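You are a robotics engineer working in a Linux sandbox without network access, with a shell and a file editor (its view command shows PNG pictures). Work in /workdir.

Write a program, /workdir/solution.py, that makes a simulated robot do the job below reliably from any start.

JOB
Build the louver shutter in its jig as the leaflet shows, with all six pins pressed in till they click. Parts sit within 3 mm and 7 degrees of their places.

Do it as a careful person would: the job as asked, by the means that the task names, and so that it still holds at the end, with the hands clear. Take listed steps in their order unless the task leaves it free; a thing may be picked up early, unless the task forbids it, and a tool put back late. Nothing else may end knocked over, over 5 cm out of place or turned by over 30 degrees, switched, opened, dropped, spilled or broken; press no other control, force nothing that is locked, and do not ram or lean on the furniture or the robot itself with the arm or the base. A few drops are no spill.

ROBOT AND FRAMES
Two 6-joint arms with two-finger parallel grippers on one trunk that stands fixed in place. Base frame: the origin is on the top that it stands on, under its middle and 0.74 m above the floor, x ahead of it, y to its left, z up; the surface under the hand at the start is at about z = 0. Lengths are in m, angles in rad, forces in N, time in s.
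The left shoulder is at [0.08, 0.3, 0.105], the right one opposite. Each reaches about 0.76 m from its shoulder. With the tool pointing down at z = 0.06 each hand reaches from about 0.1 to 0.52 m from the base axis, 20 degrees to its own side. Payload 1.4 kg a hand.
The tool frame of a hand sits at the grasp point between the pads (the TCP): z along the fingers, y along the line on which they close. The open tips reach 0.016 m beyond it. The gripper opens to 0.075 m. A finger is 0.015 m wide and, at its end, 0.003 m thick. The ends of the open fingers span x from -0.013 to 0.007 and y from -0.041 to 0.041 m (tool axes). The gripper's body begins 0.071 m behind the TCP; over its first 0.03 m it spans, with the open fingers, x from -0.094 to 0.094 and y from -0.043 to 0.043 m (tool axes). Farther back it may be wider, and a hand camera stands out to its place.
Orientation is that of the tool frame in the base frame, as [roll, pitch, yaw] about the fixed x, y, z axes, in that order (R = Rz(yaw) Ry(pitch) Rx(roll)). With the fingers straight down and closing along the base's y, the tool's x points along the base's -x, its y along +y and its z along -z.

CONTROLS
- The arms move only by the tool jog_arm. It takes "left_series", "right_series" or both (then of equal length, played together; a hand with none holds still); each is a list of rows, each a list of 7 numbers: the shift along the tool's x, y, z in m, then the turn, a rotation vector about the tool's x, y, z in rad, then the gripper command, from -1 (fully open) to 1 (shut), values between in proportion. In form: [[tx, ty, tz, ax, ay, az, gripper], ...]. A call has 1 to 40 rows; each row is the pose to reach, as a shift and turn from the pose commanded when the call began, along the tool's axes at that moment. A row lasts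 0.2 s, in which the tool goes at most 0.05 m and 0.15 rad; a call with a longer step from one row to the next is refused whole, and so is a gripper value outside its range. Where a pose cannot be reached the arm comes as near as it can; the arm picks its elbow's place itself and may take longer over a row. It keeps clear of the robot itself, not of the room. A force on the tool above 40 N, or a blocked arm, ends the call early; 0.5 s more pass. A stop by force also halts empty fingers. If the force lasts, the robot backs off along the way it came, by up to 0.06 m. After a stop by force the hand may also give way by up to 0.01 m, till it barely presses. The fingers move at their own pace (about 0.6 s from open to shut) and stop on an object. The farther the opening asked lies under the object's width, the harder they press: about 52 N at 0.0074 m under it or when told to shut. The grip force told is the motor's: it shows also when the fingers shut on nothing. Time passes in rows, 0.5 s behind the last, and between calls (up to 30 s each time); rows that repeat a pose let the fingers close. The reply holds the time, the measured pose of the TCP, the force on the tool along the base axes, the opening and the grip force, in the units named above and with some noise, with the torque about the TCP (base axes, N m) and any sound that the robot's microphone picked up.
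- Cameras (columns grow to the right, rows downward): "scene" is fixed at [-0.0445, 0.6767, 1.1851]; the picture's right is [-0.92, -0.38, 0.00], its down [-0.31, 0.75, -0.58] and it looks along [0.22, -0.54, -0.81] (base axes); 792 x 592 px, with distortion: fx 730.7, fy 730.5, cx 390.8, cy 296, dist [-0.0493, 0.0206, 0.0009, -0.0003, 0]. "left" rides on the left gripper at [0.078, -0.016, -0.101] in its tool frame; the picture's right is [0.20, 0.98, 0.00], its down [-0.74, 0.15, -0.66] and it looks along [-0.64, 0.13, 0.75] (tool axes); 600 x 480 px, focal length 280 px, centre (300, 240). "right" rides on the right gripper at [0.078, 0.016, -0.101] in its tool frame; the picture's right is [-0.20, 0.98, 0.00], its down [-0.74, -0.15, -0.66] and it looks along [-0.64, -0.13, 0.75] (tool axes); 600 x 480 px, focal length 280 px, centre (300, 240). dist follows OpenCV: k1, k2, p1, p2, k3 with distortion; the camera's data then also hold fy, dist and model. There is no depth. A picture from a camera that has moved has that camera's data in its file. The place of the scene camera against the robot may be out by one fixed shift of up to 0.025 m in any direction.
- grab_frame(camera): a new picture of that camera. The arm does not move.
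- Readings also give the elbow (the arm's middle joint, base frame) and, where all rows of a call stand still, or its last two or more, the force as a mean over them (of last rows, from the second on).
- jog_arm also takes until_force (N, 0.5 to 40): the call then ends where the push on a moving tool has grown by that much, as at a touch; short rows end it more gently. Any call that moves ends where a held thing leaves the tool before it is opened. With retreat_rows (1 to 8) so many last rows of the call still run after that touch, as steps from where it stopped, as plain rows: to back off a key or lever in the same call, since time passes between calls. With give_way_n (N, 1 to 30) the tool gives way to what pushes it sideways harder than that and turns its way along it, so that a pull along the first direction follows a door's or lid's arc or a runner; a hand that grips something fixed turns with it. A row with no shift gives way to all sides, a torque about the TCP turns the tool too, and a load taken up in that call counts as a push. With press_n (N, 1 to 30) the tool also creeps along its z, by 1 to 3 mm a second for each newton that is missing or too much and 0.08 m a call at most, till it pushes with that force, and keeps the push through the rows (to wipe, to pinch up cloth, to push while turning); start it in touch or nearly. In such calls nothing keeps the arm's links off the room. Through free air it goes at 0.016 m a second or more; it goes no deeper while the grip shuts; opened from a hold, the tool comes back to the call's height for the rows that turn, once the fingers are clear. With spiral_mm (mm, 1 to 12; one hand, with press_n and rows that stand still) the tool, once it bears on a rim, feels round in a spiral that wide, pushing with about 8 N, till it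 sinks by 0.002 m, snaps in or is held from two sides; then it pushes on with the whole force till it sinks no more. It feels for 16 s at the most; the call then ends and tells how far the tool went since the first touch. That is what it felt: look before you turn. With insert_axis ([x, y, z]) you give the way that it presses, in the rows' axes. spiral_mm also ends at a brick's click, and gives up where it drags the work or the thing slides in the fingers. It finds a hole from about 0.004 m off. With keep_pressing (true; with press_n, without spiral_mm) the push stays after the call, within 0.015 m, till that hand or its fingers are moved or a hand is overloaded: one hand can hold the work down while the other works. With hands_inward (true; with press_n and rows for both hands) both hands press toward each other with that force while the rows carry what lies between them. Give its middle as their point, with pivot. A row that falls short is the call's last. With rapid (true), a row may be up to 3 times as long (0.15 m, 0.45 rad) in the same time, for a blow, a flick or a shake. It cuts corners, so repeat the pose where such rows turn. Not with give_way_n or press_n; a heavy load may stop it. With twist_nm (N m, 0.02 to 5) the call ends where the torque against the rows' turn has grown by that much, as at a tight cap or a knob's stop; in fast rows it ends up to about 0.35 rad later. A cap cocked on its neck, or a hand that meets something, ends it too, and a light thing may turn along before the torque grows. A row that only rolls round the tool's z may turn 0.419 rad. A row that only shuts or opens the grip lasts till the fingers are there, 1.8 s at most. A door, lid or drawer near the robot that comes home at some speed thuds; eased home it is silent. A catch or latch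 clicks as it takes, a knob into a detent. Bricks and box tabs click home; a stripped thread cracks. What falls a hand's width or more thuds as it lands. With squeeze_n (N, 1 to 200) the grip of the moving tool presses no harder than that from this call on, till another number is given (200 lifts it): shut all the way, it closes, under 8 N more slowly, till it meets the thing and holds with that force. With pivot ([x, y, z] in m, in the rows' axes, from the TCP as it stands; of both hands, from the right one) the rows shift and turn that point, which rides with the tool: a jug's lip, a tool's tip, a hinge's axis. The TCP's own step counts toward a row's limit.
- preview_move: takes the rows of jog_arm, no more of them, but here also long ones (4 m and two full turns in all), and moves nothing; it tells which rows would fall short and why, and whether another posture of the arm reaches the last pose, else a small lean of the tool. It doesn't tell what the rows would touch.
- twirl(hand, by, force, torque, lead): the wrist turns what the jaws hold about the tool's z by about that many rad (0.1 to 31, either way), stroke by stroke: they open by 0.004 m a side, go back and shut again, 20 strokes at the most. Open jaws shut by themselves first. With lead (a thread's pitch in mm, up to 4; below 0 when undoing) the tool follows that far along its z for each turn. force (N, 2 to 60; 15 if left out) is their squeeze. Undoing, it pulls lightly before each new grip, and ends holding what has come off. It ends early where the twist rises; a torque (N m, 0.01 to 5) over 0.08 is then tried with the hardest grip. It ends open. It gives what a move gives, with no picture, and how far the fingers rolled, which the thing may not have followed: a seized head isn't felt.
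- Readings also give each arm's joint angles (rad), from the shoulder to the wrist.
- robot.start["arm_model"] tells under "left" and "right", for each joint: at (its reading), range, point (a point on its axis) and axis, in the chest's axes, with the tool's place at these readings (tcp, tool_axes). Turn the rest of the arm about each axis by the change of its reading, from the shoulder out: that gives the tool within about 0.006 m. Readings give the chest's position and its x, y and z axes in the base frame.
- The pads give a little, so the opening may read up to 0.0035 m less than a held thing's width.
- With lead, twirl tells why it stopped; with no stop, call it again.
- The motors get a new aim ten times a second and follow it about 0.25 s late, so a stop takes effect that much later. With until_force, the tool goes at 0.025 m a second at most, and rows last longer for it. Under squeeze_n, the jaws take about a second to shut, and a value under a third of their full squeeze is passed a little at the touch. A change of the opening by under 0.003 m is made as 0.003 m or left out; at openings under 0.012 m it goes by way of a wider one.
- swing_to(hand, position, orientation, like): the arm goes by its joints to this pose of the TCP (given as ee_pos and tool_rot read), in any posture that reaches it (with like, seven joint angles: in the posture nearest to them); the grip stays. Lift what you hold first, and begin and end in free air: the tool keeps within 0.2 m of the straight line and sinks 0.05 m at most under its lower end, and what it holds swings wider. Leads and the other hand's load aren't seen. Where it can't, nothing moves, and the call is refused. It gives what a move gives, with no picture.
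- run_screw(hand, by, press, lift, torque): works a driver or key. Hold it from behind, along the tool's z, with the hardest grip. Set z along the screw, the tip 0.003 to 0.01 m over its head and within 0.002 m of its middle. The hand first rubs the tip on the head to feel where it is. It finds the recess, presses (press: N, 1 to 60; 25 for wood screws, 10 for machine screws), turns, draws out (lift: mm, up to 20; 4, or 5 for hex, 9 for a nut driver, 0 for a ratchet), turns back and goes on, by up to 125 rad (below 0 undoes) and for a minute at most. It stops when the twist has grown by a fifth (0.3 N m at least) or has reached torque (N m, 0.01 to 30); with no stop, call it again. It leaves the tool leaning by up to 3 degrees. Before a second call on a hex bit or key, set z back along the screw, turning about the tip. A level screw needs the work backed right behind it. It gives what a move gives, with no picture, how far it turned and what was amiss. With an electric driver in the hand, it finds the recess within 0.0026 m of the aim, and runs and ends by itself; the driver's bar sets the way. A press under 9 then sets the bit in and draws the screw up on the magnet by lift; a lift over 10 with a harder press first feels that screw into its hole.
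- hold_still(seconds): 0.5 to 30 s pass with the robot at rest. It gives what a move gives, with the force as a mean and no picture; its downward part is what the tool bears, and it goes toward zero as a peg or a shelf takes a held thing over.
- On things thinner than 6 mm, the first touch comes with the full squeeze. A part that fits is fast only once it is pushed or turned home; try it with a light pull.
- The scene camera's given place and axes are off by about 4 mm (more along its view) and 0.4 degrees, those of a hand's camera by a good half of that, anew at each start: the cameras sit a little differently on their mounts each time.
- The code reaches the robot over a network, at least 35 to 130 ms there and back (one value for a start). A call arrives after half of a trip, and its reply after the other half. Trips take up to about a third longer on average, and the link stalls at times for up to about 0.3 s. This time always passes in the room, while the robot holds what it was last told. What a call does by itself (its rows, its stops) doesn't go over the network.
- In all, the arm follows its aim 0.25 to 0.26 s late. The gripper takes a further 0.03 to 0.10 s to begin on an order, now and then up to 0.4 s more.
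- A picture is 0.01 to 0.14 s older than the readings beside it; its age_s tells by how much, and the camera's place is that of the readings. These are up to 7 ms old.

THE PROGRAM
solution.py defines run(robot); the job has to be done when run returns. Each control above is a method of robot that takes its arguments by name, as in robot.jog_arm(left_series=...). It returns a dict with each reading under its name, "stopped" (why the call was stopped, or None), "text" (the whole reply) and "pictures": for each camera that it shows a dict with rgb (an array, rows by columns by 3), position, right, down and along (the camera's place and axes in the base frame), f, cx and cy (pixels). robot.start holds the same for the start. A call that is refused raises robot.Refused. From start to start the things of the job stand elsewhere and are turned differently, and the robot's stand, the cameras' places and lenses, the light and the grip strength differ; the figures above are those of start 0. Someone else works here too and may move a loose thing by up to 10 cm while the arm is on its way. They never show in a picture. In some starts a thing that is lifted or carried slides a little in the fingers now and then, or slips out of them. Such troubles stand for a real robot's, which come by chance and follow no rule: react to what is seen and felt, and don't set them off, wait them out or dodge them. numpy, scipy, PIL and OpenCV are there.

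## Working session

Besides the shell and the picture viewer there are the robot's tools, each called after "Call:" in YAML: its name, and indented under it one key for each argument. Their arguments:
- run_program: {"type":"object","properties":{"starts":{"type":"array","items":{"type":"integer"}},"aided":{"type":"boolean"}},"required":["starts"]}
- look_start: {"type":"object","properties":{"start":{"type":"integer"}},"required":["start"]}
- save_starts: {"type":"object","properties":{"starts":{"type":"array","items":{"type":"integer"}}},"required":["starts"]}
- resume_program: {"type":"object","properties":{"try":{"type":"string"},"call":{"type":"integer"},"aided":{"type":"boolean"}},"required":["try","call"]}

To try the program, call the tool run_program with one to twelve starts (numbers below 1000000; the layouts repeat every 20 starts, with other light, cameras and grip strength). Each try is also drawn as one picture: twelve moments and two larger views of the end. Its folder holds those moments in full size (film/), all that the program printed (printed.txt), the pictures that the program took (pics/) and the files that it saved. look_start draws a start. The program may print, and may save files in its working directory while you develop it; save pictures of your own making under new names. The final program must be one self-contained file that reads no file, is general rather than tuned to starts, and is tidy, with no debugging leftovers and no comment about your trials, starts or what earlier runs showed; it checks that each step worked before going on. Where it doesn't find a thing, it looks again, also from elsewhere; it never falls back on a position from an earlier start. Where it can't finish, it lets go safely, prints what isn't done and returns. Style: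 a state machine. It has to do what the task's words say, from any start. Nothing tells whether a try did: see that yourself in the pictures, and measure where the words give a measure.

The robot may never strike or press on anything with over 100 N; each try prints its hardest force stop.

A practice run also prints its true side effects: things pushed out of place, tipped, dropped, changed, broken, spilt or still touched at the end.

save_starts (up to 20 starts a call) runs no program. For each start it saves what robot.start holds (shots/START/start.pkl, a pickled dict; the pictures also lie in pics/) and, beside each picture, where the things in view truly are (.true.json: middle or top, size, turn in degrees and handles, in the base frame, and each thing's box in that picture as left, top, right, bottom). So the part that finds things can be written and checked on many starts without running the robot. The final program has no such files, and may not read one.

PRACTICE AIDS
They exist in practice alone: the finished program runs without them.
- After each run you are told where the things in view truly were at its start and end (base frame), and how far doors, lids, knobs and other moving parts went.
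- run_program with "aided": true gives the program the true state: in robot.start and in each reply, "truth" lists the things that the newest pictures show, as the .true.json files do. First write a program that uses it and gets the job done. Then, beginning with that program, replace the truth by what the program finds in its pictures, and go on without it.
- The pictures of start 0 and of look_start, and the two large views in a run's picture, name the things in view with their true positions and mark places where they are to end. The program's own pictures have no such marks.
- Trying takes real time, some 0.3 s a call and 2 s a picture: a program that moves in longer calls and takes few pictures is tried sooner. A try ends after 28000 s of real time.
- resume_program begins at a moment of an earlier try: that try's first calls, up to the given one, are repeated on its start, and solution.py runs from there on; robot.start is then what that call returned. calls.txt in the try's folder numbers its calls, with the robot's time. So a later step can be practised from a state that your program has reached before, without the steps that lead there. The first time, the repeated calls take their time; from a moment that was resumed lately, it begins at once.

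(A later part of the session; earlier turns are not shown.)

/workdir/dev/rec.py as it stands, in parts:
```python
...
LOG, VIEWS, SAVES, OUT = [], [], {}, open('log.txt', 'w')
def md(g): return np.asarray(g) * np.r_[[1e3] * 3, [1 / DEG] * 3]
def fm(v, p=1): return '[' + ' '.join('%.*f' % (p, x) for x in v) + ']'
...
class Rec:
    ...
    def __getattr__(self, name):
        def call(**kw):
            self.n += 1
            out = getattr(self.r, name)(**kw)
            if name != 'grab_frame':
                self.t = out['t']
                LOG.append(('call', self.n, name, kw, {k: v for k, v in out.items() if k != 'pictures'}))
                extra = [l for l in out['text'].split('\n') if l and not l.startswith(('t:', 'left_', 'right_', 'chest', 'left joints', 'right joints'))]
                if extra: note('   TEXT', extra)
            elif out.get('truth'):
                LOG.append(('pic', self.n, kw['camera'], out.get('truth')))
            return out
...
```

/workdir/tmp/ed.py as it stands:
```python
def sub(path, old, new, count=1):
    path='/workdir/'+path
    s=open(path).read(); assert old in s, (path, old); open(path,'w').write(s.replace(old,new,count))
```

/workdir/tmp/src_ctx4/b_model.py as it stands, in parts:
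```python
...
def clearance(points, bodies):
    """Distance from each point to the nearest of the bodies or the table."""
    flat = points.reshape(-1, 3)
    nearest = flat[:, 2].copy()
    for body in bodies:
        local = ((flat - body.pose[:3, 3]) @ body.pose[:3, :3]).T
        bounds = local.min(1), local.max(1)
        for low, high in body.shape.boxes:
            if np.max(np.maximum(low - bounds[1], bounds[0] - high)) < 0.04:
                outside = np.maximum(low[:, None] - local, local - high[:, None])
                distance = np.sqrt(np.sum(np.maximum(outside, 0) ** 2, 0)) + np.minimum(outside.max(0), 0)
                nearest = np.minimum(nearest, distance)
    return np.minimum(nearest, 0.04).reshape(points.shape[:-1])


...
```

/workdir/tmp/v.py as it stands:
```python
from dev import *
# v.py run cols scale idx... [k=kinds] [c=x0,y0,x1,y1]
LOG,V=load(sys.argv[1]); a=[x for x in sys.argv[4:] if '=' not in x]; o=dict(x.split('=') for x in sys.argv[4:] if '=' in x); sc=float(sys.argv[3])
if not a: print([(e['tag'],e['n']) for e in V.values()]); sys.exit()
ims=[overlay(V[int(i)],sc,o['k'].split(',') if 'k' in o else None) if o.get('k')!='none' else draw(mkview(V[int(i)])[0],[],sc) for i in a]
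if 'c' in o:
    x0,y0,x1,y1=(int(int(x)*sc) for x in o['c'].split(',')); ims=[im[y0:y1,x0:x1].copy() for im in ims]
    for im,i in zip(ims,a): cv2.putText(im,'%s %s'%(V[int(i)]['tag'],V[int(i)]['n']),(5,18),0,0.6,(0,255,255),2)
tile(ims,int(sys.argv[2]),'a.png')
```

Call:
run_program:
  starts: [0,6,7,3,10,4]

```text
start 0: the program ran to its end; ended at 193 s after 82 calls; force stops 0; side effects: lv slat0 is still touched; picture: runs/020_start0/film.png
truly, at the start (base frame, m): louver slat middle [0.284, 0.195, 0.028], turned -90.0 degrees; louver slat middle [0.284, 0.235, 0.028], turned -90.0 degrees; louver slat middle [0.284, 0.275, 0.028], turned -90.0 degrees; louver slat middle [0.284, 0.315, 0.028], turned -90.0 degrees; louver slat middle [0.284, 0.355, 0.028], turned -90.0 degrees; louver slat middle [0.284, -0.305, 0.028], turned -90.0 degrees; louver slat middle [0.284, -0.345, 0.028], turned -90.0 degrees; louver slat middle [0.284, -0.385, 0.028], turned -90.0 degrees; louver slat middle [0.284, -0.425, 0.028], turned -90.0 degrees; louver slat middle [0.284, -0.465, 0.028], turned -90.0 degrees; middle rail middle [0.446, 0.265, 0.035], turned 0.0 degrees; cover strip middle [0.431, -0.055, 0.028], turned -90.0 degrees; cover strip middle [0.495, -0.055, 0.028], turned -90.0 degrees; strip pin middle [0.298, -0.28, 0.02], turned -4.0 degrees; strip pin middle [0.368, -0.274, 0.02], turned 157.0 degrees; strip pin middle [0.228, -0.536, 0.007], turned -112.0 degrees
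truly, at the end (base frame, m): louver slat middle [0.282, -0.032, 0.195], turned 179.0 degrees; louver slat middle [0.284, 0.235, 0.028], turned -90.0 degrees; louver slat middle [0.284, 0.275, 0.028], turned -90.0 degrees; louver slat middle [0.284, 0.315, 0.028], turned -90.0 degrees; louver slat middle [0.284, 0.355, 0.028], turned -90.0 degrees; louver slat middle [0.284, -0.305, 0.028], turned -90.0 degrees; louver slat middle [0.284, -0.345, 0.028], turned -90.0 degrees; louver slat middle [0.284, -0.385, 0.028], turned -90.0 degrees; louver slat middle [0.284, -0.425, 0.028], turned -90.0 degrees; louver slat middle [0.284, -0.465, 0.028], turned -90.0 degrees; middle rail middle [0.284, -0.055, 0.028], turned 90.0 degrees; cover strip middle [0.431, -0.055, 0.028], turned -90.0 degrees; cover strip middle [0.495, -0.055, 0.028], turned -90.0 degrees; strip pin middle [0.368, -0.273, 0.02], turned 76.0 degrees; strip pin middle [0.474, -0.53, 0.007], turned -64.0 degrees; strip pin middle [0.449, -0.474, 0.02], turned 126.0 degrees
trouble: the right camera does not show the slat in the other hand
trouble: the right camera does not show the slat in the other hand
trouble: the right camera does not show the slat in the other hand
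trouble: the right camera does not show the slat in the other hand

start 6: the program crashed; ended at 106 s after 51 calls; force stops 0; side effects: lv slat0 is still touched; picture: runs/020_start6/film.png
truly, at the start (base frame, m): louver slat middle [0.284, 0.345, 0.028], turned -90.0 degrees; louver slat middle [0.284, 0.385, 0.028], turned -90.0 degrees; louver slat middle [0.284, 0.425, 0.028], turned -90.0 degrees; louver slat middle [0.284, 0.465, 0.028], turned -90.0 degrees; louver slat middle [0.284, 0.505, 0.028], turned -90.0 degrees; louver slat middle [0.284, -0.155, 0.028], turned -90.0 degrees; louver slat middle [0.284, -0.195, 0.028], turned -90.0 degrees; louver slat middle [0.284, -0.235, 0.028], turned -90.0 degrees; louver slat middle [0.284, -0.275, 0.028], turned -90.0 degrees; louver slat middle [0.284, -0.315, 0.028], turned -90.0 degrees; middle rail middle [0.446, 0.415, 0.035], turned 0.0 degrees; cover strip middle [0.431, 0.095, 0.028], turned -90.0 degrees; cover strip middle [0.495, 0.095, 0.028], turned -90.0 degrees; strip pin middle [0.421, -0.395, 0.007], turned 153.0 degrees; strip pin middle [0.511, -0.316, 0.019], turned 173.0 degrees; strip pin middle [0.358, -0.349, 0.019], turned 154.0 degrees
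truly, at the end (base frame, m): louver slat middle [0.227, 0.063, 0.226], turned -168.0 degrees; louver slat middle [0.284, 0.385, 0.028], turned -90.0 degrees; louver slat middle [0.284, 0.425, 0.028], turned -90.0 degrees; louver slat middle [0.284, 0.465, 0.028], turned -90.0 degrees; louver slat middle [0.284, 0.505, 0.028], turned -90.0 degrees; louver slat middle [0.284, -0.155, 0.028], turned -90.0 degrees; louver slat middle [0.284, -0.195, 0.028], turned -90.0 degrees; louver slat middle [0.284, -0.235, 0.028], turned -90.0 degrees; louver slat middle [0.284, -0.275, 0.028], turned -90.0 degrees; louver slat middle [0.284, -0.315, 0.028], turned -90.0 degrees; middle rail middle [0.284, 0.095, 0.028], turned -90.0 degrees; cover strip middle [0.431, 0.095, 0.028], turned -90.0 degrees; cover strip middle [0.495, 0.095, 0.028], turned -90.0 degrees; strip pin middle [0.421, -0.395, 0.007], turned 153.0 degrees; strip pin middle [0.511, -0.316, 0.019], turned 173.0 degrees; strip pin middle [0.539, -0.252, 0.013], turned 122.0 degrees
Traceback (most recent call last):
  File "solution.py", line 1794, in run
    b.run(getattr(b, RESUME['save']['state'] if RESUME else 'find_jig'))
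    ~~~~~^^^^^^^^^^^^^^^^^^^^^^^^^^^^^^^^^^^^^^^^^^^^^^^^^^^^^^^^^^^^^^^
  File "solution.py", line 1582, in run
    state = state()
  File "solution.py", line 1786, in w_state
    nxt = f()
  File "solution.py", line 1653, in hand_over
    hand_over(giver, self.other(giver), *self.plan)
    ~~~~~~~~~^^^^^^^^^^^^^^^^^^^^^^^^^^^^^^^^^^^^^^
  File "solution.py", line 1454, in hand_over
    seen = refine(taker, taker.look(), part, spread(2, 1))
                         ~~~~~~~~~~^^
  File "solution.py", line 1090, in look
    view.oriented = self.orient(view, landmarks, play) or self.orient(view, landmarks, play, 10)
                    ~~~~~~~~~~~^^^^^^^^^^^^^^^^^^^^^^^
  File "solution.py", line 1744, in w_orient
    old = arm.tool; ok = orient(arm, view, *a); record(arm, view); m = last['m']
                         ~~~~~~^^^^^^^^^^^^^^^
  File "solution.py", line 1078, in orient
    match = locate_camera(view, landmarks, rest, [] if self.held is None else [self.held], doubt)
  File "solution.py", line 1742, in w_lc
    def w_lc(*a, **k): last['m'] = lc(*a, **k); return last['m']
                                   ~~^^^^^^^^^
  File "solution.py", line 569, in locate_camera
    match = align(view, trace, covariance, eye)
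  File "solution.py", line 539, in align
    line = trace(about(pivot, total))
  File "solution.py", line 564, in trace
    line = outline_of(view, landmarks, landmarks + others + moved(carried, inverse(motion)))
  File "solution.py", line 444, in outline_of
    covered |= clearance(points + 2 * MM * (face - other), [body for body in scene if body.kind == "strip"]) < 0
               ~~~~~~~~~^^^^^^^^^^^^^^^^^^^^^^^^^^^^^^^^^^^^^^^^^^^^^^^^^^^^^^^^^^^^^^^^^^^^^^^^^^^^^^^^^^^^
  File "solution.py", line 304, in clearance
    bounds = local.min(1), local.max(1)
             ~~~~~~~~~^^^
ValueError: zero-size array to reduction operation minimum which has no identity

start 7: the program ran to its end; ended at 342 s after 142 calls; force stops 0; side effects: lv slat2 is still touched; picture: runs/020_start7/film.png
truly, at the start (base frame, m): louver slat middle [0.284, 0.245, 0.028], turned -90.0 degrees; louver slat middle [0.284, 0.285, 0.028], turned -90.0 degrees; louver slat middle [0.284, 0.325, 0.028], turned -90.0 degrees; louver slat middle [0.284, 0.365, 0.028], turned -90.0 degrees; louver slat middle [0.284, 0.405, 0.028], turned -90.0 degrees; louver slat middle [0.284, -0.255, 0.028], turned -90.0 degrees; louver slat middle [0.284, -0.295, 0.028], turned -90.0 degrees; louver slat middle [0.284, -0.335, 0.028], turned -90.0 degrees; louver slat middle [0.284, -0.375, 0.028], turned -90.0 degrees; louver slat middle [0.284, -0.415, 0.028], turned -90.0 degrees; middle rail middle [0.446, 0.315, 0.035], turned 0.0 degrees; cover strip middle [0.431, -0.005, 0.028], turned -90.0 degrees; cover strip middle [0.495, -0.005, 0.028], turned -90.0 degrees; strip pin middle [0.395, -0.242, 0.02], turned -91.0 degrees; strip pin middle [0.538, -0.323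, 0.008], turned -118.0 degrees; strip pin middle [0.45, -0.447, 0.02], turned 16.0 degrees
truly, at the end (base frame, m): louver slat middle [0.283, 0.132, 0.027], turned 90.0 degrees; louver slat middle [0.284, 0.108, 0.027], turned 90.0 degrees; louver slat middle [0.295, -0.019, 0.196], turned -178.0 degrees; louver slat middle [0.284, 0.365, 0.028], turned -90.0 degrees; louver slat middle [0.284, 0.405, 0.028], turned -90.0 degrees; louver slat middle [0.284, -0.255, 0.028], turned -90.0 degrees; louver slat middle [0.284, -0.295, 0.028], turned -90.0 degrees; louver slat middle [0.284, -0.335, 0.028], turned -90.0 degrees; louver slat middle [0.284, -0.375, 0.028], turned -90.0 degrees; louver slat middle [0.284, -0.415, 0.028], turned -90.0 degrees; middle rail middle [0.283, -0.005, 0.041], turned -90.0 degrees; cover strip middle [0.431, -0.005, 0.028], turned -90.0 degrees; cover strip middle [0.495, -0.005, 0.028], turned -90.0 degrees; strip pin middle [0.393, -0.242, 0.02], turned 180.0 degrees; strip pin middle [0.538, -0.323, 0.008], turned -118.0 degrees; strip pin middle [0.449, -0.446, 0.02], turned 105.0 degrees
trouble: the right camera does not show the slat in the other hand
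trouble: the right camera does not show the slat in the other hand
trouble: the right camera does not show the slat in the other hand
trouble: the right camera does not show the slat in the other hand

start 3: the program did not end by itself; ended at 16254 s after 13083 calls; force stops 0; side effects: none; picture: runs/020_start3/film.png
truly, at the start (base frame, m): louver slat middle [0.284, 0.295, 0.028], turned -90.0 degrees; louver slat middle [0.284, 0.335, 0.028], turned -90.0 degrees; louver slat middle [0.284, 0.375, 0.028], turned -90.0 degrees; louver slat middle [0.284, 0.415, 0.028], turned -90.0 degrees; louver slat middle [0.284, 0.455, 0.028], turned -90.0 degrees; louver slat middle [0.284, -0.205, 0.028], turned -90.0 degrees; louver slat middle [0.284, -0.245, 0.028], turned -90.0 degrees; louver slat middle [0.284, -0.285, 0.028], turned -90.0 degrees; louver slat middle [0.284, -0.325, 0.028], turned -90.0 degrees; louver slat middle [0.284, -0.365, 0.028], turned -90.0 degrees; middle rail middle [0.446, 0.365, 0.035], turned 0.0 degrees; cover strip middle [0.431, 0.045, 0.028], turned -90.0 degrees; cover strip middle [0.495, 0.045, 0.028], turned -90.0 degrees; strip pin middle [0.195, -0.165, 0.02], turned 167.0 degrees; strip pin middle [0.518, -0.392, 0.02], turned 148.0 degrees; strip pin middle [0.509, -0.364, 0.02], turned -22.0 degrees
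truly, at the end (base frame, m): louver slat middle [0.284, 0.182, 0.027], turned -90.0 degrees; louver slat middle [0.283, 0.158, 0.027], turned 90.0 degrees; louver slat middle [0.284, 0.375, 0.028], turned -90.0 degrees; louver slat middle [0.285, 0.133, 0.027], turned 90.0 degrees; louver slat middle [0.285, 0.109, 0.027], turned 90.0 degrees; louver slat middle [0.283, 0.084, 0.027], turned -90.0 degrees; louver slat middle [0.283, 0.011, 0.027], turned -90.0 degrees; louver slat middle [0.283, -0.013, 0.027], turned -90.0 degrees; louver slat middle [0.284, -0.038, 0.027], turned -90.0 degrees; louver slat middle [0.284, -0.062, 0.027], turned -90.0 degrees; middle rail middle [0.283, 0.045, 0.028], turned -90.0 degrees; cover strip middle [0.431, 0.045, 0.028], turned -90.0 degrees; cover strip middle [0.495, 0.045, 0.028], turned -90.0 degrees; strip pin middle [0.187, -0.228, 0.02], turned 67.0 degrees; strip pin middle [0.519, -0.391, 0.02], turned 50.0 degrees; strip pin middle [0.509, -0.363, 0.02], turned 68.0 degrees
trouble: a slat is not where it was

start 10: the program crashed; ended at 211 s after 91 calls; force stops 0; side effects: lv slat1 is still touched; picture: runs/020_start10/film.png
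truly, at the start (base frame, m): louver slat middle [0.284, 0.295, 0.028], turned -90.0 degrees; louver slat middle [0.284, 0.335, 0.028], turned -90.0 degrees; louver slat middle [0.284, 0.375, 0.028], turned -90.0 degrees; louver slat middle [0.284, 0.415, 0.028], turned -90.0 degrees; louver slat middle [0.284, 0.455, 0.028], turned -90.0 degrees; louver slat middle [0.284, -0.205, 0.028], turned -90.0 degrees; louver slat middle [0.284, -0.245, 0.028], turned -90.0 degrees; louver slat middle [0.284, -0.285, 0.028], turned -90.0 degrees; louver slat middle [0.284, -0.325, 0.028], turned -90.0 degrees; louver slat middle [0.284, -0.365, 0.028], turned -90.0 degrees; middle rail middle [0.446, 0.365, 0.035], turned 0.0 degrees; cover strip middle [0.431, 0.045, 0.028], turned -90.0 degrees; cover strip middle [0.495, 0.045, 0.028], turned -90.0 degrees; strip pin middle [0.395, -0.369, 0.02], turned -166.0 degrees; strip pin middle [0.285, -0.411, 0.007], turned 111.0 degrees; strip pin middle [0.389, -0.227, 0.02], turned -137.0 degrees
truly, at the end (base frame, m): louver slat middle [0.284, 0.182, 0.027], turned -90.0 degrees; louver slat middle [0.264, 0.025, 0.193], turned -177.0 degrees; louver slat middle [0.284, 0.375, 0.028], turned -90.0 degrees; louver slat middle [0.284, 0.415, 0.028], turned -90.0 degrees; louver slat middle [0.284, 0.455, 0.028], turned -90.0 degrees; louver slat middle [0.284, -0.205, 0.028], turned -90.0 degrees; louver slat middle [0.284, -0.245, 0.028], turned -90.0 degrees; louver slat middle [0.284, -0.285, 0.028], turned -90.0 degrees; louver slat middle [0.284, -0.325, 0.028], turned -90.0 degrees; louver slat middle [0.284, -0.365, 0.028], turned -90.0 degrees; middle rail middle [0.282, 0.045, 0.041], turned -90.0 degrees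; cover strip middle [0.431, 0.045, 0.028], turned -90.0 degrees; cover strip middle [0.495, 0.045, 0.028], turned -90.0 degrees; strip pin middle [0.393, -0.368, 0.02], turned 161.0 degrees; strip pin middle [0.285, -0.411, 0.007], turned 111.0 degrees; strip pin middle [0.54, -0.203, 0.007], turned 49.0 degrees
he slat in the other hand
Traceback (most recent call last):
  File "solution.py", line 1794, in run
    b.run(getattr(b, RESUME['save']['state'] if RESUME else 'find_jig'))
    ~~~~~^^^^^^^^^^^^^^^^^^^^^^^^^^^^^^^^^^^^^^^^^^^^^^^^^^^^^^^^^^^^^^^
  File "solution.py", line 1582, in run
    state = state()
  File "solution.py", line 1786, in w_state
    nxt = f()
  File "solution.py", line 1653, in hand_over
    hand_over(giver, self.other(giver), *self.plan)
    ~~~~~~~~~^^^^^^^^^^^^^^^^^^^^^^^^^^^^^^^^^^^^^^
  File "solution.py", line 1451, in hand_over
    check_held(giver, giver.look(), 0.5)
                      ~~~~~~~~~~^^
  File "solution.py", line 1090, in look
    view.oriented = self.orient(view, landmarks, play) or self.orient(view, landmarks, play, 10)
                    ~~~~~~~~~~~^^^^^^^^^^^^^^^^^^^^^^^
  File "solution.py", line 1744, in w_orient
    old = arm.tool; ok = orient(arm, view, *a); record(arm, view); m = last['m']
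                         ~~~~~~^^^^^^^^^^^^^^^
  File "solution.py", line 1078, in orient
    match = locate_camera(view, landmarks, rest, [] if self.held is None else [self.held], doubt)
  File "solution.py", line 1742, in w_lc
    def w_lc(*a, **k): last['m'] = lc(*a, **k); return last['m']
                                   ~~^^^^^^^^^
  File "solution.py", line 569, in locate_camera
    match = align(view, trace, covariance, eye)
  File "solution.py", line 539, in align
    line = trace(about(pivot, total))
  File "solution.py", line 564, in trace
    line = outline_of(view, landmarks, landmarks + others + moved(carried, inverse(motion)))
  File "solution.py", line 444, in outline_of
    covered |= clearance(points + 2 * MM * (face - other), [body for body in scene if body.kind == "strip"]) < 0
               ~~~~~~~~~^^^^^^^^^^^^^^^^^^^^^^^^^^^^^^^^^^^^^^^^^^^^^^^^^^^^^^^^^^^^^^^^^^^^^^^^^^^^^^^^^^^^
  File "solution.py", line 304, in clearance
    bounds = local.min(1), local.max(1)
             ~~~~~~~~~^^^
ValueError: zero-size array to reduction operation minimum which has no identity

start 4: the program crashed; ended at 309 s after 123 calls; force stops 0; side effects: lv slat2 is still touched; picture: runs/020_start4/film.png
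truly, at the start (base frame, m): louver slat middle [0.284, 0.295, 0.028], turned -90.0 degrees; louver slat middle [0.284, 0.335, 0.028], turned -90.0 degrees; louver slat middle [0.284, 0.375, 0.028], turned -90.0 degrees; louver slat middle [0.284, 0.415, 0.028], turned -90.0 degrees; louver slat middle [0.284, 0.455, 0.028], turned -90.0 degrees; louver slat middle [0.284, -0.205, 0.028], turned -90.0 degrees; louver slat middle [0.284, -0.245, 0.028], turned -90.0 degrees; louver slat middle [0.284, -0.285, 0.028], turned -90.0 degrees; louver slat middle [0.284, -0.325, 0.028], turned -90.0 degrees; louver slat middle [0.284, -0.365, 0.028], turned -90.0 degrees; middle rail middle [0.446, 0.365, 0.035], turned 0.0 degrees; cover strip middle [0.431, 0.045, 0.028], turned -90.0 degrees; cover strip middle [0.495, 0.045, 0.028], turned -90.0 degrees; strip pin middle [0.228, -0.395, 0.02], turned 99.0 degrees; strip pin middle [0.448, -0.188, 0.019], turned 79.0 degrees; strip pin middle [0.341, -0.424, 0.007], turned -58.0 degrees
truly, at the end (base frame, m): louver slat middle [0.271, 0.182, 0.031], turned 0.0 degrees; louver slat middle [0.284, 0.156, 0.027], turned 90.0 degrees; louver slat middle [0.226, 0.034, 0.221], turned -174.0 degrees; louver slat middle [0.284, 0.415, 0.028], turned -90.0 degrees; louver slat middle [0.284, 0.455, 0.028], turned -90.0 degrees; louver slat middle [0.284, -0.205, 0.028], turned -90.0 degrees; louver slat middle [0.284, -0.245, 0.028], turned -90.0 degrees; louver slat middle [0.284, -0.285, 0.028], turned -90.0 degrees; louver slat middle [0.284, -0.325, 0.028], turned -90.0 degrees; louver slat middle [0.284, -0.365, 0.028], turned -90.0 degrees; middle rail middle [0.283, 0.045, 0.028], turned -90.0 degrees; cover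 strip middle [0.431, 0.045, 0.028], turned -90.0 degrees; cover strip middle [0.495, 0.045, 0.028], turned -90.0 degrees; strip pin middle [0.228, -0.395, 0.02], turned 99.0 degrees; strip pin middle [0.448, -0.188, 0.019], turned 79.0 degrees; strip pin middle [0.519, -0.401, 0.02], turned 89.0 degrees
he slat in the other hand
Traceback (most recent call last):
  File "solution.py", line 1794, in run
    b.run(getattr(b, RESUME['save']['state'] if RESUME else 'find_jig'))
    ~~~~~^^^^^^^^^^^^^^^^^^^^^^^^^^^^^^^^^^^^^^^^^^^^^^^^^^^^^^^^^^^^^^^
  File "solution.py", line 1582, in run
    state = state()
  File "solution.py", line 1786, in w_state
    nxt = f()
  File "solution.py", line 1653, in hand_over
    hand_over(giver, self.other(giver), *self.plan)
    ~~~~~~~~~^^^^^^^^^^^^^^^^^^^^^^^^^^^^^^^^^^^^^^
  File "solution.py", line 1451, in hand_over
    check_held(giver, giver.look(), 0.5)
                      ~~~~~~~~~~^^
  File "solution.py", line 1090, in look
    view.oriented = self.orient(view, landmarks, play) or self.orient(view, landmarks, play, 10)
                    ~~~~~~~~~~~^^^^^^^^^^^^^^^^^^^^^^^
  File "solution.py", line 1744, in w_orient
    old = arm.tool; ok = orient(arm, view, *a); record(arm, view); m = last['m']
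                         ~~~~~~^^^^^^^^^^^^^^^
  File "solution.py", line 1078, in orient
    match = locate_camera(view, landmarks, rest, [] if self.held is None else [self.held], doubt)
  File "solution.py", line 1742, in w_lc
    def w_lc(*a, **k): last['m'] = lc(*a, **k); return last['m']
                                   ~~^^^^^^^^^
  File "solution.py", line 569, in locate_camera
    match = align(view, trace, covariance, eye)
  File "solution.py", line 539, in align
    line = trace(about(pivot, total))
  File "solution.py", line 564, in trace
    line = outline_of(view, landmarks, landmarks + others + moved(carried, inverse(motion)))
  File "solution.py", line 444, in outline_of
    covered |= clearance(points + 2 * MM * (face - other), [body for body in scene if body.kind == "strip"]) < 0
               ~~~~~~~~~^^^^^^^^^^^^^^^^^^^^^^^^^^^^^^^^^^^^^^^^^^^^^^^^^^^^^^^^^^^^^^^^^^^^^^^^^^^^^^^^^^^^
  File "solution.py", line 304, in clearance
    bounds = local.min(1), local.max(1)
             ~~~~~~~~~^^^
ValueError: zero-size array to reduction operation minimum which has no identity
```

```bash
cd /workdir && grep -v "orient ok\|CHOOSE\|ROUTE" runs/020_start0/log.txt | cut -c1-150 | head -50; tail -5 runs/020_start3/log.txt | cut -c1-200; du -sh runs/020_start3; df -h /workdir | tail -1
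```

```text
0 FIND_JIG t=0 cpu=0  
0 CALIBRATE t=0 cpu=3  
26 FETCH t=45 cpu=4 middle rail 
26   plan left sides 0.28 [162.0 320.0 34.8] [-0.00 -0.20 -0.98]
28       rail at [161.3 320.7 35.2] ok 74 0.76 [-0.7 0.7 0.4 0.3 -0.4 0.2]
29    l pick_up<fetch miss [-0.5 -0.1 0.6 -0.0 -0.0 0.0] F [-4.3 0.7 -0.4] 0.0481
32       rail held ok 50 0.72 [-0.9 -0.1 1.3 0.0 -0.1 -0.1]
32 FIT t=59 cpu=5 middle rail 
34       rail held ok 42 0.72 [-0.4 0.2 0.7 0.0 -0.1 0.1]
35    l settle<approach<rail<fit miss [-0.4 0.9 -1.4 0.2 0.1 0.1] F [-0.7 0.8 -2.4] 0.0271
36    l settle<approach<rail<fit miss [-0.7 0.4 -0.8 0.2 0.1 0.1] F [0.8 -3.7 1.0] 0.0271
37    l settle<approach<rail<fit miss [-1.4 0.8 -1.5 0.1 0.2 -0.1] F [2.0 -3.8 1.1] 0.0271
38    l settle<approach<rail<fit miss [1.3 -1.1 1.3 -0.3 -0.1 0.3] F [-3.3 3.8 -0.6] 0.0271
39       rail held ok 48 0.86 [0.5 0.2 0.1 0.0 -0.5 0.1]
40    l push<rail<fit miss [0.7 -0.1 -1.0 0.1 -0.1 0.1] F [-0.9 1.9 -3.2] 0.0271
41    l push<rail<fit miss [0.2 0.0 1.2 -0.0 -0.1 -0.1] F [-0.3 0.2 -0.6] 0.0271
43 CHECK t=91 cpu=5 middle rail 
44       rail at [0.8 -0.1 24.8] ok 62 0.97 [0.0 0.4 -2.3 -0.3 -0.2 -0.0]
44   OFF middle rail [0.2 0.4 -3.1 -0.4 -0.3 -0.1]
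44 FETCH t=91 cpu=5 slat 1 
44   plan left sides 0.00 [0.0 250.0 27.5] [0.00 0.00 -1.00]
46       slat at [-0.4 249.5 27.5] ok 82 0.95 [-0.4 -0.5 -0.0 0.1 -0.0 0.1]
47    l pick_up<fetch miss [-0.1 0.8 0.2 0.2 -0.2 -0.2] F [-0.9 0.5 -1.0] 0.0221
50       slat held ok 58 0.98 [0.5 -0.0 -0.3 0.1 -0.4 0.1]
50 HAND_OVER t=103 cpu=6 slat 1 
50   plan sides 0.28 [28.0 18.7 183.7] [0.19 0.97 -0.12]
52       slat held FAILED 25 0.43 [-0.9 0.0 -0.1 0.1 0.2 0.0]
52       slat held FAILED 27 0.46 [-0.3 -0.0 0.3 0.1 1.7 -0.1]
52       slat held FAILED 27 0.46 [-0.3 -0.0 0.3 0.1 1.7 -0.1]
52       slat held FAILED 25 0.43 [-0.9 0.0 -0.1 0.1 0.2 0.0]
54       slat at [29.0 18.7 183.0] FAILED 53 0.46 [1.4 -0.5 -0.0 -0.9 -0.1 0.7]
55    r settle<hand_over<hand_over<r miss [-0.8 0.3 -1.3 -0.0 0.2 0.2] F [-1.8 0.0 0.0] 0.0223
56    r settle<hand_over<hand_over<r miss [0.1 0.3 -0.4 0.1 0.2 0.0] F [-2.2 -0.4 -0.4] 0.0223
57       slat at [29.0 18.7 183.0] FAILED 68 0.54 [0.1 -1.8 0.2 -0.6 -0.2 0.5]
58 RECOVER t=128 cpu=6 slat 1 the right camera does not show the slat in the other hand
58 HAND_OVER t=128 cpu=7 slat 1 
58   plan sides 0.28 [-1.8 23.9 193.1] [0.22 0.96 -0.18]
61       slat held FAILED 22 0.37 [-0.1 0.1 -0.0 0.0 0.2 0.1]
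61       slat held FAILED 26 0.44 [-0.2 0.0 0.5 0.0 2.0 -0.0]
61       slat held FAILED 26 0.44 [-0.2 0.0 0.6 0.0 2.0 -0.0]
61       slat held FAILED 22 0.37 [-0.1 0.1 -0.0 0.0 0.2 0.1]
63       slat at [1.3 23.6 190.4] FAILED 54 0.50 [-1.2 -0.6 -0.1 -0.6 0.2 0.8]
64    r settle<hand_over<hand_over<r miss [0.7 -0.5 0.4 0.2 -0.1 -0.2] F [0.1 0.1 0.3] 0.0223
65       slat at [1.3 23.6 190.4] FAILED 62 0.50 [-1.7 -0.4 0.7 -0.5 0.1 0.5]
66 RECOVER t=150 cpu=7 slat 1 the right camera does not show the slat in the other hand
66 HAND_OVER t=150 cpu=7 slat 1 
66   plan sides 0.28 [-1.7 23.9 193.0] [0.22 0.96 -0.18]
69       slat held FAILED 21 0.36 [-0.1 0.1 -0.1 0.0 0.2 0.1]
69       slat held FAILED 25 0.42 [-0.2 -0.0 0.4 0.0 1.9 -0.0]
69       slat held FAILED 25 0.42 [-0.2 -0.0 0.4 0.0 2.0 -0.0]
13079 SEARCH t=16249 cpu=6136 slat 10 
13081    r search orient ok 263 0.89 [-0.1 -0.3 -0.0 -0.0 0.0 -0.1]
13081 CHOOSE t=16251 cpu=6137 slat 10 
13081 SEARCH t=16251 cpu=6137 slat 10 
13083    r search orient ok 261 0.88 [-0.2 -0.0 -0.1 -0.0 0.1 -0.0]
2.6G	runs/020_start3
/dev/vda        252G  5.5G   76G   7% /
```

```bash
cd /workdir/tmp && export OMP_NUM_THREADS=1 && python - <<'EOF'
from ed import sub
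sub('dev/rec.py', '''            self.n += 1
''', '''            self.n += 1
            if time.time() - BEGUN > CAP_SECONDS or self.n > 1800: raise RuntimeError('development cap reached')
''')
sub('dev/rec.py', '''def md(g):''', '''BEGUN, CAP_SECONDS = time.time(), 3300
def md(g):''')
sub('src/b_model.py', '''    for body in bodies:
        local = ((flat''', '''    for body in bodies if len(flat) else ():
        local = ((flat''')
EOF
cd ../runs/020_start3 && ls pics | wc -l && ls pics | sort -n | awk -F_ '$1>330' | sed 's|^|pics/|' | xargs rm -f; du -sh .; awk '$1<420' log.txt > l2 && mv l2 log.txt; cd ../..; for s in 3 4 7 10; do echo "== $s"; grep "OFF\|RECOVER\|FETCH\|HAND_OVER\|TEXT\|FAILED\|FIT" runs/020_start$s/log.txt | cut -c1-130 | head -75; done
```

```text
12980
46M	.
== 3
26 FETCH t=45 cpu=4 middle rail 
32 FIT t=58 cpu=4 middle rail 
34       rail held FAILED 44 0.69 [-0.6 0.2 0.4 0.0 -0.7 0.2]
34       rail held FAILED 44 0.69 [-0.7 0.3 0.6 0.0 -0.8 0.2]
34       rail held FAILED 44 0.69 [-0.7 0.3 0.6 0.0 -0.8 0.2]
41   OFF middle rail [-0.4 -0.0 -0.3 0.3 0.1 0.0]
41 FETCH t=79 cpu=5 slat 1 
47 HAND_OVER t=92 cpu=6 slat 1 
50       slat held FAILED 34 0.63 [-0.1 0.1 -0.1 0.1 0.0 -0.0]
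50       slat held FAILED 36 0.67 [0.1 -0.0 -1.6 0.1 -0.3 -0.1]
50       slat held FAILED 34 0.67 [-3.4 -0.0 -1.8 0.1 -0.5 -0.0]
61 FIT t=132 cpu=6 slat 1 
74   OFF slat 1 [-0.2 0.8 -0.1 1.0 0.0 -0.2]
74 FETCH t=168 cpu=7 slat 2 
81 HAND_OVER t=185 cpu=8 slat 2 
83       slat held FAILED 24 0.44 [-0.2 -0.1 0.0 0.0 -0.1 -0.0]
93 FIT t=220 cpu=8 slat 2 
100       slat held FAILED 23 0.59 [-1.0 0.1 1.0 0.1 -1.4 0.1]
105   OFF slat 2 [-0.5 1.1 0.2 1.5 0.1 -0.2]
105 FETCH t=253 cpu=9 slat 3 
112 HAND_OVER t=270 cpu=10 slat 3 
113    TEXT ['stopped in row 1 (left hand): the held thing left the tool; the commanded pose is now the measured one']
113 RECOVER t=271 cpu=10 slat 3 a slat is not where it was
119 FETCH t=280 cpu=11 slat 3 
125 HAND_OVER t=296 cpu=11 slat 3 
127       slat held FAILED 28 0.46 [1.6 -0.1 0.1 0.1 0.3 0.1]
127       slat held FAILED 44 0.68 [1.5 0.2 5.2 -0.3 -1.3 0.1]
127       slat held FAILED 44 0.69 [1.5 0.2 5.1 -0.3 -1.4 0.1]
127       slat held FAILED 28 0.46 [1.6 -0.1 0.1 0.1 0.3 0.1]
140 FIT t=338 cpu=12 slat 3 
155   OFF slat 3 [0.5 0.9 -0.1 1.5 0.1 -0.2]
155 FETCH t=379 cpu=13 slat 4 
162 HAND_OVER t=396 cpu=13 slat 4 
164       slat held FAILED 25 0.43 [-0.1 -0.1 0.0 0.0 -0.0 0.0]
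164       slat held FAILED 38 0.59 [7.3 0.3 4.9 -0.3 -0.9 0.1]
164       slat held FAILED 38 0.59 [7.3 0.3 4.6 -0.3 -1.2 0.1]
164       slat held FAILED 25 0.43 [-0.1 -0.1 0.0 0.0 -0.0 0.0]
177 FIT t=439 cpu=14 slat 4 
179       slat held FAILED 26 0.54 [1.6 0.1 0.4 0.1 -0.2 -0.0]
189   OFF slat 4 [0.3 0.7 -0.5 1.7 0.2 -0.3]
189 FETCH t=470 cpu=14 slat 5 
195 FIT t=483 cpu=15 slat 5 
210   OFF slat 5 [0.3 1.3 0.5 1.7 -0.0 -0.2]
210 FETCH t=523 cpu=16 slat 6 
216 FIT t=536 cpu=16 slat 6 
228   OFF slat 6 [-0.1 0.7 0.1 1.0 -0.0 -0.2]
228 FETCH t=568 cpu=17 slat 7 
234 FIT t=581 cpu=17 slat 7 
249   OFF slat 7 [0.1 1.0 0.1 1.5 0.0 -0.2]
249 FETCH t=621 cpu=18 slat 8 
255 FIT t=634 cpu=18 slat 8 
267   OFF slat 8 [0.3 1.0 0.3 1.3 0.0 -0.2]
267 FETCH t=665 cpu=19 slat 9 
273 FIT t=678 cpu=19 slat 9 
285   OFF slat 9 [0.3 1.3 0.3 1.7 0.1 -0.2]
315    r search orient FAILED 12 1.00 [0.0 0.0 0.0 0.0 0.0 0.0]
315    r search orient FAILED 11 1.00 [0.0 0.0 0.0 0.0 0.0 0.0]
== 4
26 FETCH t=45 cpu=4 middle rail 
32 FIT t=57 cpu=5 middle rail 
34       rail held FAILED 35 0.61 [0.7 0.1 -0.3 -0.0 -0.5 0.0]
42   OFF middle rail [-0.2 -0.1 -0.8 0.5 0.2 0.3]
42 FETCH t=82 cpu=5 slat 1 
48 HAND_OVER t=95 cpu=6 slat 1 
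50    l hand_over<hand_over orient FAILED 11 1.00 [0.0 0.0 0.0 0.0 0.0 0.0]
50    l hand_over<hand_over orient FAILED 10 0.91 [0.0 0.0 0.0 0.0 0.0 0.0]
50       slat held FAILED 21 0.37 [0.1 0.1 -0.1 0.1 0.1 0.0]
50       slat held FAILED 23 0.40 [0.6 0.0 -2.3 0.1 -1.8 0.1]
50       slat held FAILED 23 0.40 [0.6 0.0 -2.3 0.1 -1.9 0.1]
50       slat held FAILED 21 0.37 [0.1 0.1 -0.1 0.1 0.1 0.0]
52       slat at [-16.8 -88.5 191.1] FAILED 35 0.41 [-0.4 -0.0 -0.4 -0.4 0.3 0.5]
54       slat at [-16.8 -88.5 191.1] FAILED 48 0.45 [-0.7 -0.8 -0.6 -0.3 0.3 0.4]
55 RECOVER t=115 cpu=6 slat 1 the right camera does not show the slat in the other hand
55 HAND_OVER t=115 cpu=7 slat 1 
58       slat held FAILED 32 0.56 [-0.8 -0.0 -0.1 0.2 0.1 0.1]
58       slat held FAILED 34 0.61 [-0.2 -0.1 -0.2 0.2 1.3 -0.0]
58       slat held FAILED 34 0.61 [-0.2 -0.1 -0.1 0.2 1.3 -0.0]
60    r hand_over<hand_over orient FAILED 0 0.00 [0.0 0.0 0.0 0.0 0.0 0.0]
60    r hand_over<hand_over orient FAILED 0 0.00 [0.0 0.0 0.0 0.0 0.0 0.0]
68 FIT t=154 cpu=7 slat 1 
74       slat held FAILED 23 0.59 [-0.0 0.0 0.0 0.0 -0.1 0.1]
82       slat at [-1.5 137.3 31.7] FAILED 27 0.42 [0.0 -1.6 1.5 0.1 -0.6 3.3]
82   OFF slat 1 [-1.4 3.4 2.7 0.6 0.7 -0.7]
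82 FETCH t=195 cpu=8 slat 2 
89 HAND_OVER t=213 cpu=8 slat 2 
93    r hand_over<hand_over orient FAILED 10 1.00 [0.0 0.0 0.0 0.0 0.0 0.0]
93    r hand_over<hand_over orient FAILED 10 1.00 [0.0 0.0 0.0 0.0 0.0 0.0]
102 FIT t=251 cpu=9 slat 2 
114   OFF slat 2 [0.1 -0.3 0.6 -1.0 -0.3 0.1]
114 FETCH t=285 cpu=10 slat 3 
121 HAND_OVER t=303 cpu=10 slat 3 
== 7
26 FETCH t=43 cpu=4 middle rail 
32 FIT t=56 cpu=5 middle rail 
34       rail held FAILED 36 0.58 [0.1 0.0 -0.0 -0.0 -0.0 -0.0]
41       rail at [-0.0 0.4 37.7] FAILED 42 0.48 [0.3 -1.3 2.2 0.2 -0.6 -0.2]
41   OFF middle rail [0.2 0.6 9.8 -0.4 -0.7 -0.5]
41 FETCH t=78 cpu=6 slat 1 
47 HAND_OVER t=90 cpu=6 slat 1 
49       slat held FAILED 25 0.41 [-0.1 -0.0 0.0 0.0 -0.0 0.0]
49       slat held FAILED 41 0.69 [-0.2 0.2 2.6 -0.3 -3.9 0.2]
60 FIT t=126 cpu=7 slat 1 
62       slat held FAILED 26 0.55 [0.5 0.2 0.2 -0.1 -0.3 0.3]
73   OFF slat 1 [0.4 0.8 -0.4 1.0 -0.1 -0.0]
73 FETCH t=161 cpu=8 slat 2 
80 HAND_OVER t=178 cpu=8 slat 2 
82       slat held FAILED 26 0.43 [1.1 -0.0 0.1 0.1 0.1 0.1]
82       slat held FAILED 41 0.67 [-0.3 0.2 2.6 -0.3 -4.0 0.3]
92 FIT t=212 cpu=9 slat 2 
94       slat held FAILED 33 0.63 [0.2 0.2 0.3 0.0 -0.4 0.3]
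104   OFF slat 2 [-0.0 0.6 -0.5 1.3 0.1 -0.1]
104 FETCH t=242 cpu=10 slat 3 
111 HAND_OVER t=259 cpu=10 slat 3 
113       slat held FAILED 29 0.48 [-0.0 0.0 -0.1 0.1 0.1 0.0]
113       slat held FAILED 29 0.48 [0.1 -0.0 -0.7 0.1 0.2 -0.0]
113       slat held FAILED 29 0.48 [0.0 -0.0 -0.7 0.1 0.3 -0.0]
113       slat held FAILED 29 0.48 [-0.0 0.0 -0.1 0.1 0.1 0.0]
115       slat at [13.3 -13.2 192.6] FAILED 57 0.55 [0.8 -0.7 0.2 -0.7 -0.1 0.7]
117       slat at [13.3 -13.2 192.6] FAILED 54 0.45 [1.1 -1.7 -0.6 -0.5 0.1 0.5]
118 RECOVER t=280 cpu=10 slat 3 the right camera does not show the slat in the other hand
118 HAND_OVER t=280 cpu=11 slat 3 
121       slat held FAILED 28 0.47 [-0.0 0.0 -0.0 0.1 0.1 0.0]
121       slat held FAILED 30 0.53 [-0.3 0.0 0.6 0.0 1.9 -0.1]
121       slat held FAILED 30 0.53 [-0.3 0.0 0.6 0.0 1.9 -0.1]
121       slat held FAILED 28 0.47 [-0.0 0.0 -0.0 0.1 0.1 0.0]
123       slat at [12.0 -14.0 192.6] FAILED 56 0.54 [1.3 -0.6 0.6 -0.6 0.1 0.6]
125       slat at [12.0 -14.0 192.6] FAILED 59 0.47 [1.0 -2.3 0.4 -0.3 0.0 0.4]
126 RECOVER t=300 cpu=11 slat 3 the right camera does not show the slat in the other hand
126 HAND_OVER t=300 cpu=11 slat 3 
129       slat held FAILED 29 0.48 [-0.1 0.0 -0.0 0.1 0.1 0.0]
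129       slat held FAILED 30 0.53 [-0.3 0.0 0.6 0.0 1.8 -0.1]
129       slat held FAILED 30 0.53 [-0.3 0.0 0.6 0.0 1.8 -0.1]
129       slat held FAILED 29 0.48 [-0.1 0.0 -0.0 0.1 0.1 0.0]
131       slat at [11.9 -14.2 193.8] FAILED 44 0.44 [1.7 -0.4 -0.6 -0.6 0.2 0.7]
133       slat at [11.9 -14.2 193.8] FAILED 64 0.51 [5.1 -1.4 6.2 0.0 0.3 0.1]
134 RECOVER t=321 cpu=11 slat 3 the right camera does not show the slat in the other hand
134 HAND_OVER t=321 cpu=12 slat 3 
137       slat held FAILED 28 0.47 [-0.1 0.0 -0.1 0.1 0.1 0.0]
137       slat held FAILED 29 0.51 [-0.3 -0.0 0.5 0.0 1.8 -0.1]
137       slat held FAILED 29 0.51 [-0.3 0.0 0.5 0.0 1.8 -0.1]
137       slat held FAILED 28 0.47 [-0.1 0.0 -0.1 0.1 0.1 0.0]
139       slat at [11.6 -13.8 193.8] FAILED 51 0.48 [1.0 -0.5 0.5 -0.7 0.2 0.7]
141       slat at [11.6 -13.8 193.8] FAILED 54 0.45 [0.7 -1.9 0.4 -0.4 0.1 0.4]
142 RECOVER t=342 cpu=12 slat 3 the right camera does not show the slat in the other hand
== 10
26 FETCH t=44 cpu=4 middle rail 
32 FIT t=56 cpu=4 middle rail 
34       rail held FAILED 36 0.62 [0.0 0.1 -0.1 -0.0 -0.2 -0.0]
37       rail held FAILED 39 0.67 [0.5 0.1 0.1 0.0 -0.2 0.0]
42       rail at [-2.6 1.1 37.1] FAILED 44 0.47 [0.3 -1.7 3.2 0.7 1.1 -2.2]
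42   OFF middle rail [-2.3 1.1 9.2 -0.4 0.1 -0.2]
42 FETCH t=81 cpu=5 slat 1 
48 HAND_OVER t=94 cpu=6 slat 1 
50       slat held FAILED 29 0.51 [-0.4 0.0 -0.1 0.2 0.2 0.0]
50       slat held FAILED 32 0.56 [-0.3 -0.1 -0.9 0.2 1.2 -0.1]
50       slat held FAILED 32 0.56 [-0.3 -0.1 -0.8 0.2 1.2 -0.1]
50       slat held FAILED 29 0.51 [-0.4 0.0 -0.1 0.2 0.2 0.0]
52       slat at [48.4 -63.1 182.7] FAILED 62 0.56 [0.8 -0.5 -0.3 -0.6 0.1 0.5]
54       slat at [48.4 -63.1 182.7] FAILED 63 0.50 [1.8 -1.5 -0.5 -0.4 0.1 0.4]
55 RECOVER t=115 cpu=6 slat 1 the right camera does not show the slat in the other hand
55 HAND_OVER t=115 cpu=6 slat 1 
58       slat held FAILED 25 0.46 [0.0 0.1 -0.1 0.1 0.1 0.0]
58       slat held FAILED 25 0.46 [0.1 -0.1 -1.1 0.1 0.4 -0.1]
58       slat held FAILED 25 0.46 [0.1 -0.1 -1.0 0.1 0.5 -0.1]
58       slat held FAILED 25 0.46 [0.0 0.1 -0.1 0.1 0.1 0.0]
69 FIT t=153 cpu=7 slat 1 
82   OFF slat 1 [-0.6 0.4 -0.5 0.5 0.0 -0.1]
82 FETCH t=187 cpu=8 slat 2 
89 HAND_OVER t=204 cpu=8 slat 2 
```

```bash
cd /workdir/tmp && export OMP_NUM_THREADS=1 && python v.py 020_start7 3 1 113 115 117 129 131 133 k=slat && grep -v "orient ok" ../runs/020_start7/log.txt | sed -n 3,22p | cut -c1-140;  grep -v "orient ok" ../runs/020_start10/log.txt | sed -n 3,22p | cut -c1-140
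```

```text
26 CHOOSE t=43 cpu=4  
26 FETCH t=43 cpu=4 middle rail 
26   plan left sides 0.28 [162.0 320.0 34.8] [0.00 0.20 -0.98]
28       rail at [162.2 320.2 34.0] ok 100 0.98 [0.2 0.2 -0.8 0.2 -0.3 -0.0]
29    l pick_up<fetch miss [-0.3 0.2 0.3 0.1 0.1 -0.2] F [-3.5 -0.4 -0.7] 0.048
32       rail held ok 69 0.97 [-0.3 -0.4 -1.0 -0.1 0.8 -0.3]
32 ROUTE t=56 cpu=5 middle rail 
32 FIT t=56 cpu=5 middle rail 
34       rail held FAILED 36 0.58 [0.1 0.0 -0.0 -0.0 -0.0 -0.0]
34       rail held ok 46 0.74 [-0.7 0.6 1.9 0.0 -0.5 0.3]
35    l settle<approach<rail<fit miss [0.1 0.5 0.2 0.1 0.0 -0.1] F [0.4 -1.1 0.3] 0.027
36       rail held ok 49 0.84 [-0.3 0.1 -0.1 0.0 -0.4 -0.0]
37    l push<rail<fit miss [-0.4 0.7 1.1 -0.1 0.1 -0.4] F [1.6 -2.0 4.1] 0.027
38    l push<rail<fit miss [0.0 0.9 11.6 -0.4 -0.7 -0.5] F [-0.5 1.7 24.8] 0.027
40 CHECK t=78 cpu=5 middle rail 
41       rail at [-0.0 0.4 37.7] FAILED 42 0.48 [0.3 -1.3 2.2 0.2 -0.6 -0.2]
41   OFF middle rail [0.2 0.6 9.8 -0.4 -0.7 -0.5]
41 CHOOSE t=78 cpu=5 middle rail 
41 FETCH t=78 cpu=6 slat 1 
41   plan left sides 0.12 [0.0 250.0 27.5] [0.10 0.00 -1.00]
26 CHOOSE t=44 cpu=4  
26 FETCH t=44 cpu=4 middle rail 
26   plan left sides 0.12 [162.0 320.0 34.8] [0.00 0.10 -1.00]
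28       rail at [162.1 320.1 34.2] ok 102 1.00 [0.1 0.1 -0.6 -0.2 -0.2 -0.1]
29    l pick_up<fetch miss [0.2 0.1 0.4 0.0 0.0 -0.0] F [-1.3 0.8 1.2] 0.0481
32       rail held ok 68 0.99 [1.0 -0.4 -0.5 -0.0 0.2 -0.2]
32 ROUTE t=56 cpu=4 middle rail 
32 FIT t=56 cpu=4 middle rail 
34       rail held FAILED 36 0.62 [0.0 0.1 -0.1 -0.0 -0.2 -0.0]
34       rail held ok 43 0.73 [-0.7 0.5 1.4 0.0 -1.0 0.3]
35    l settle<approach<rail<fit miss [-0.3 1.0 0.3 0.2 0.1 -0.1] F [1.3 -1.9 0.5] 0.027
36    l settle<approach<rail<fit miss [-0.1 0.1 -0.9 0.0 0.1 -0.0] F [-1.2 1.7 -1.2] 0.027
37       rail held FAILED 39 0.67 [0.5 0.1 0.1 0.0 -0.2 0.0]
37       rail held ok 45 0.82 [-0.6 0.0 -2.3 0.0 -3.0 0.2]
38    l push<rail<fit miss [-0.5 -0.3 1.6 -0.3 0.2 -0.1] F [-1.6 3.9 1.8] 0.027
39    l push<rail<fit miss [-2.3 1.2 11.3 -0.4 0.1 -0.2] F [3.5 1.5 27.4] 0.027
41 CHECK t=81 cpu=5 middle rail 
42       rail at [-2.6 1.1 37.1] FAILED 44 0.47 [0.3 -1.7 3.2 0.7 1.1 -2.2]
42   OFF middle rail [-2.3 1.1 9.2 -0.4 0.1 -0.2]
42 CHOOSE t=81 cpu=5 middle rail 
```

View /workdir/tmp/a.png

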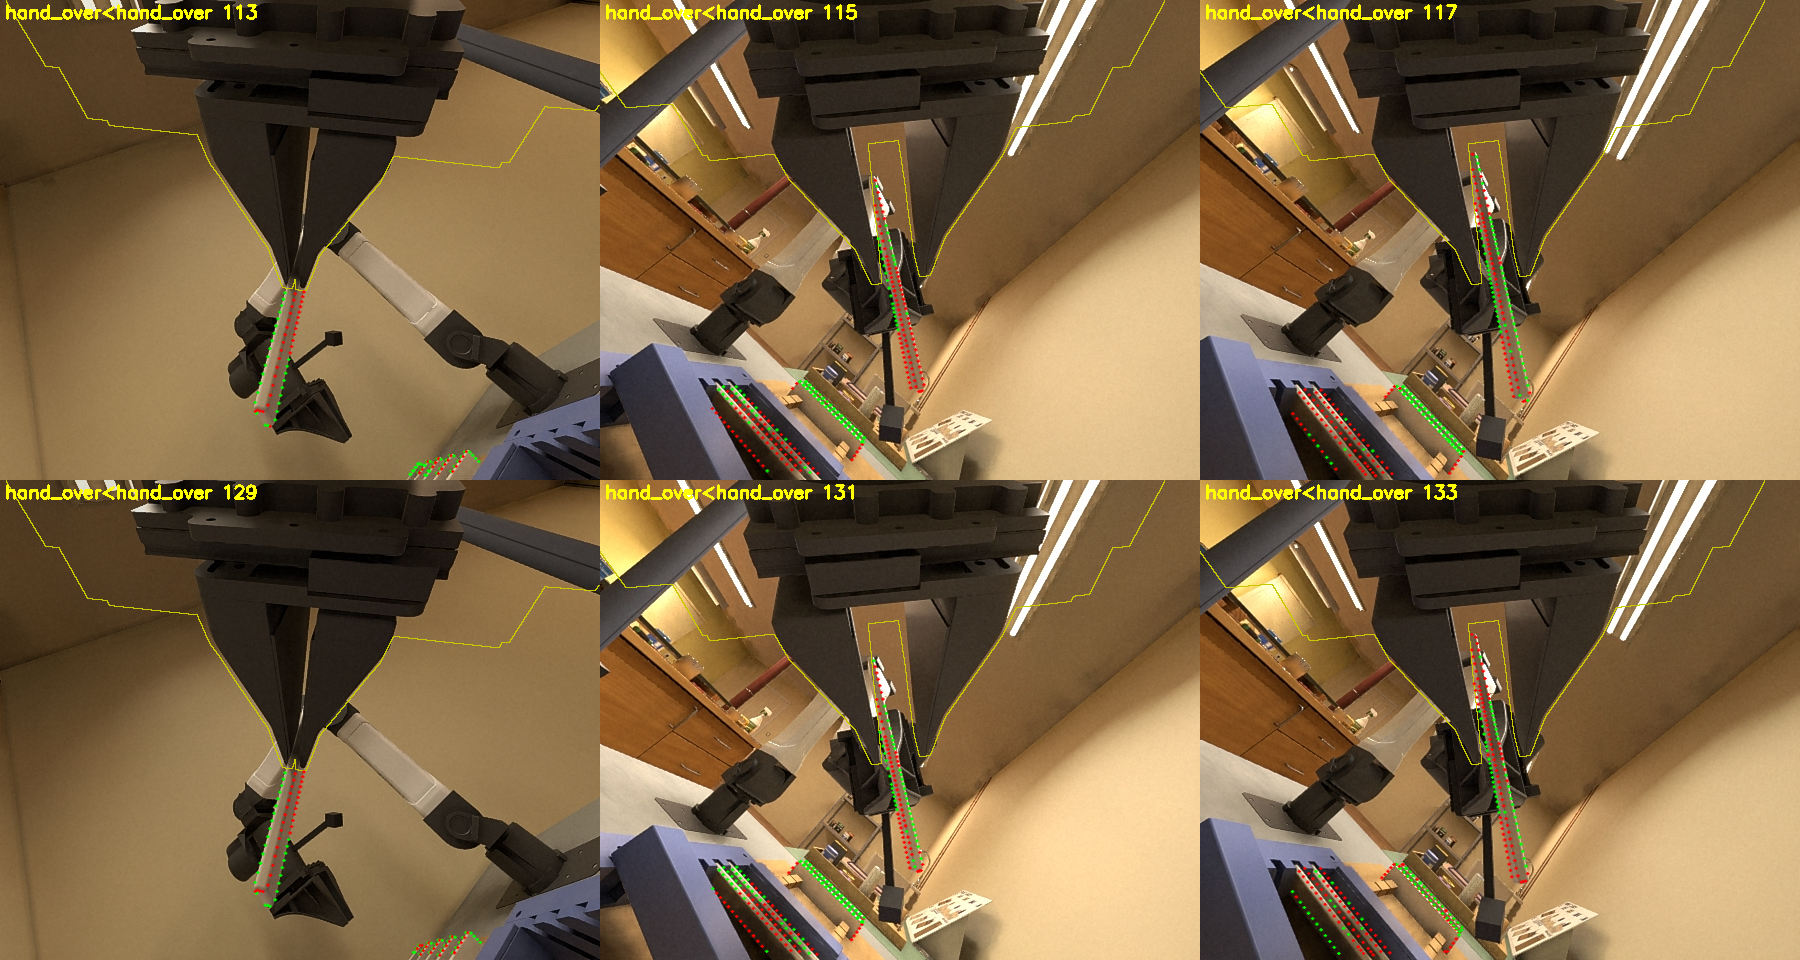

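```bash
cd /workdir/tmp && export OMP_NUM_THREADS=1 && python v.py 020_start10 2 1.5 32 34 37 42 k=rail,frame
```

```text
(no output)
```

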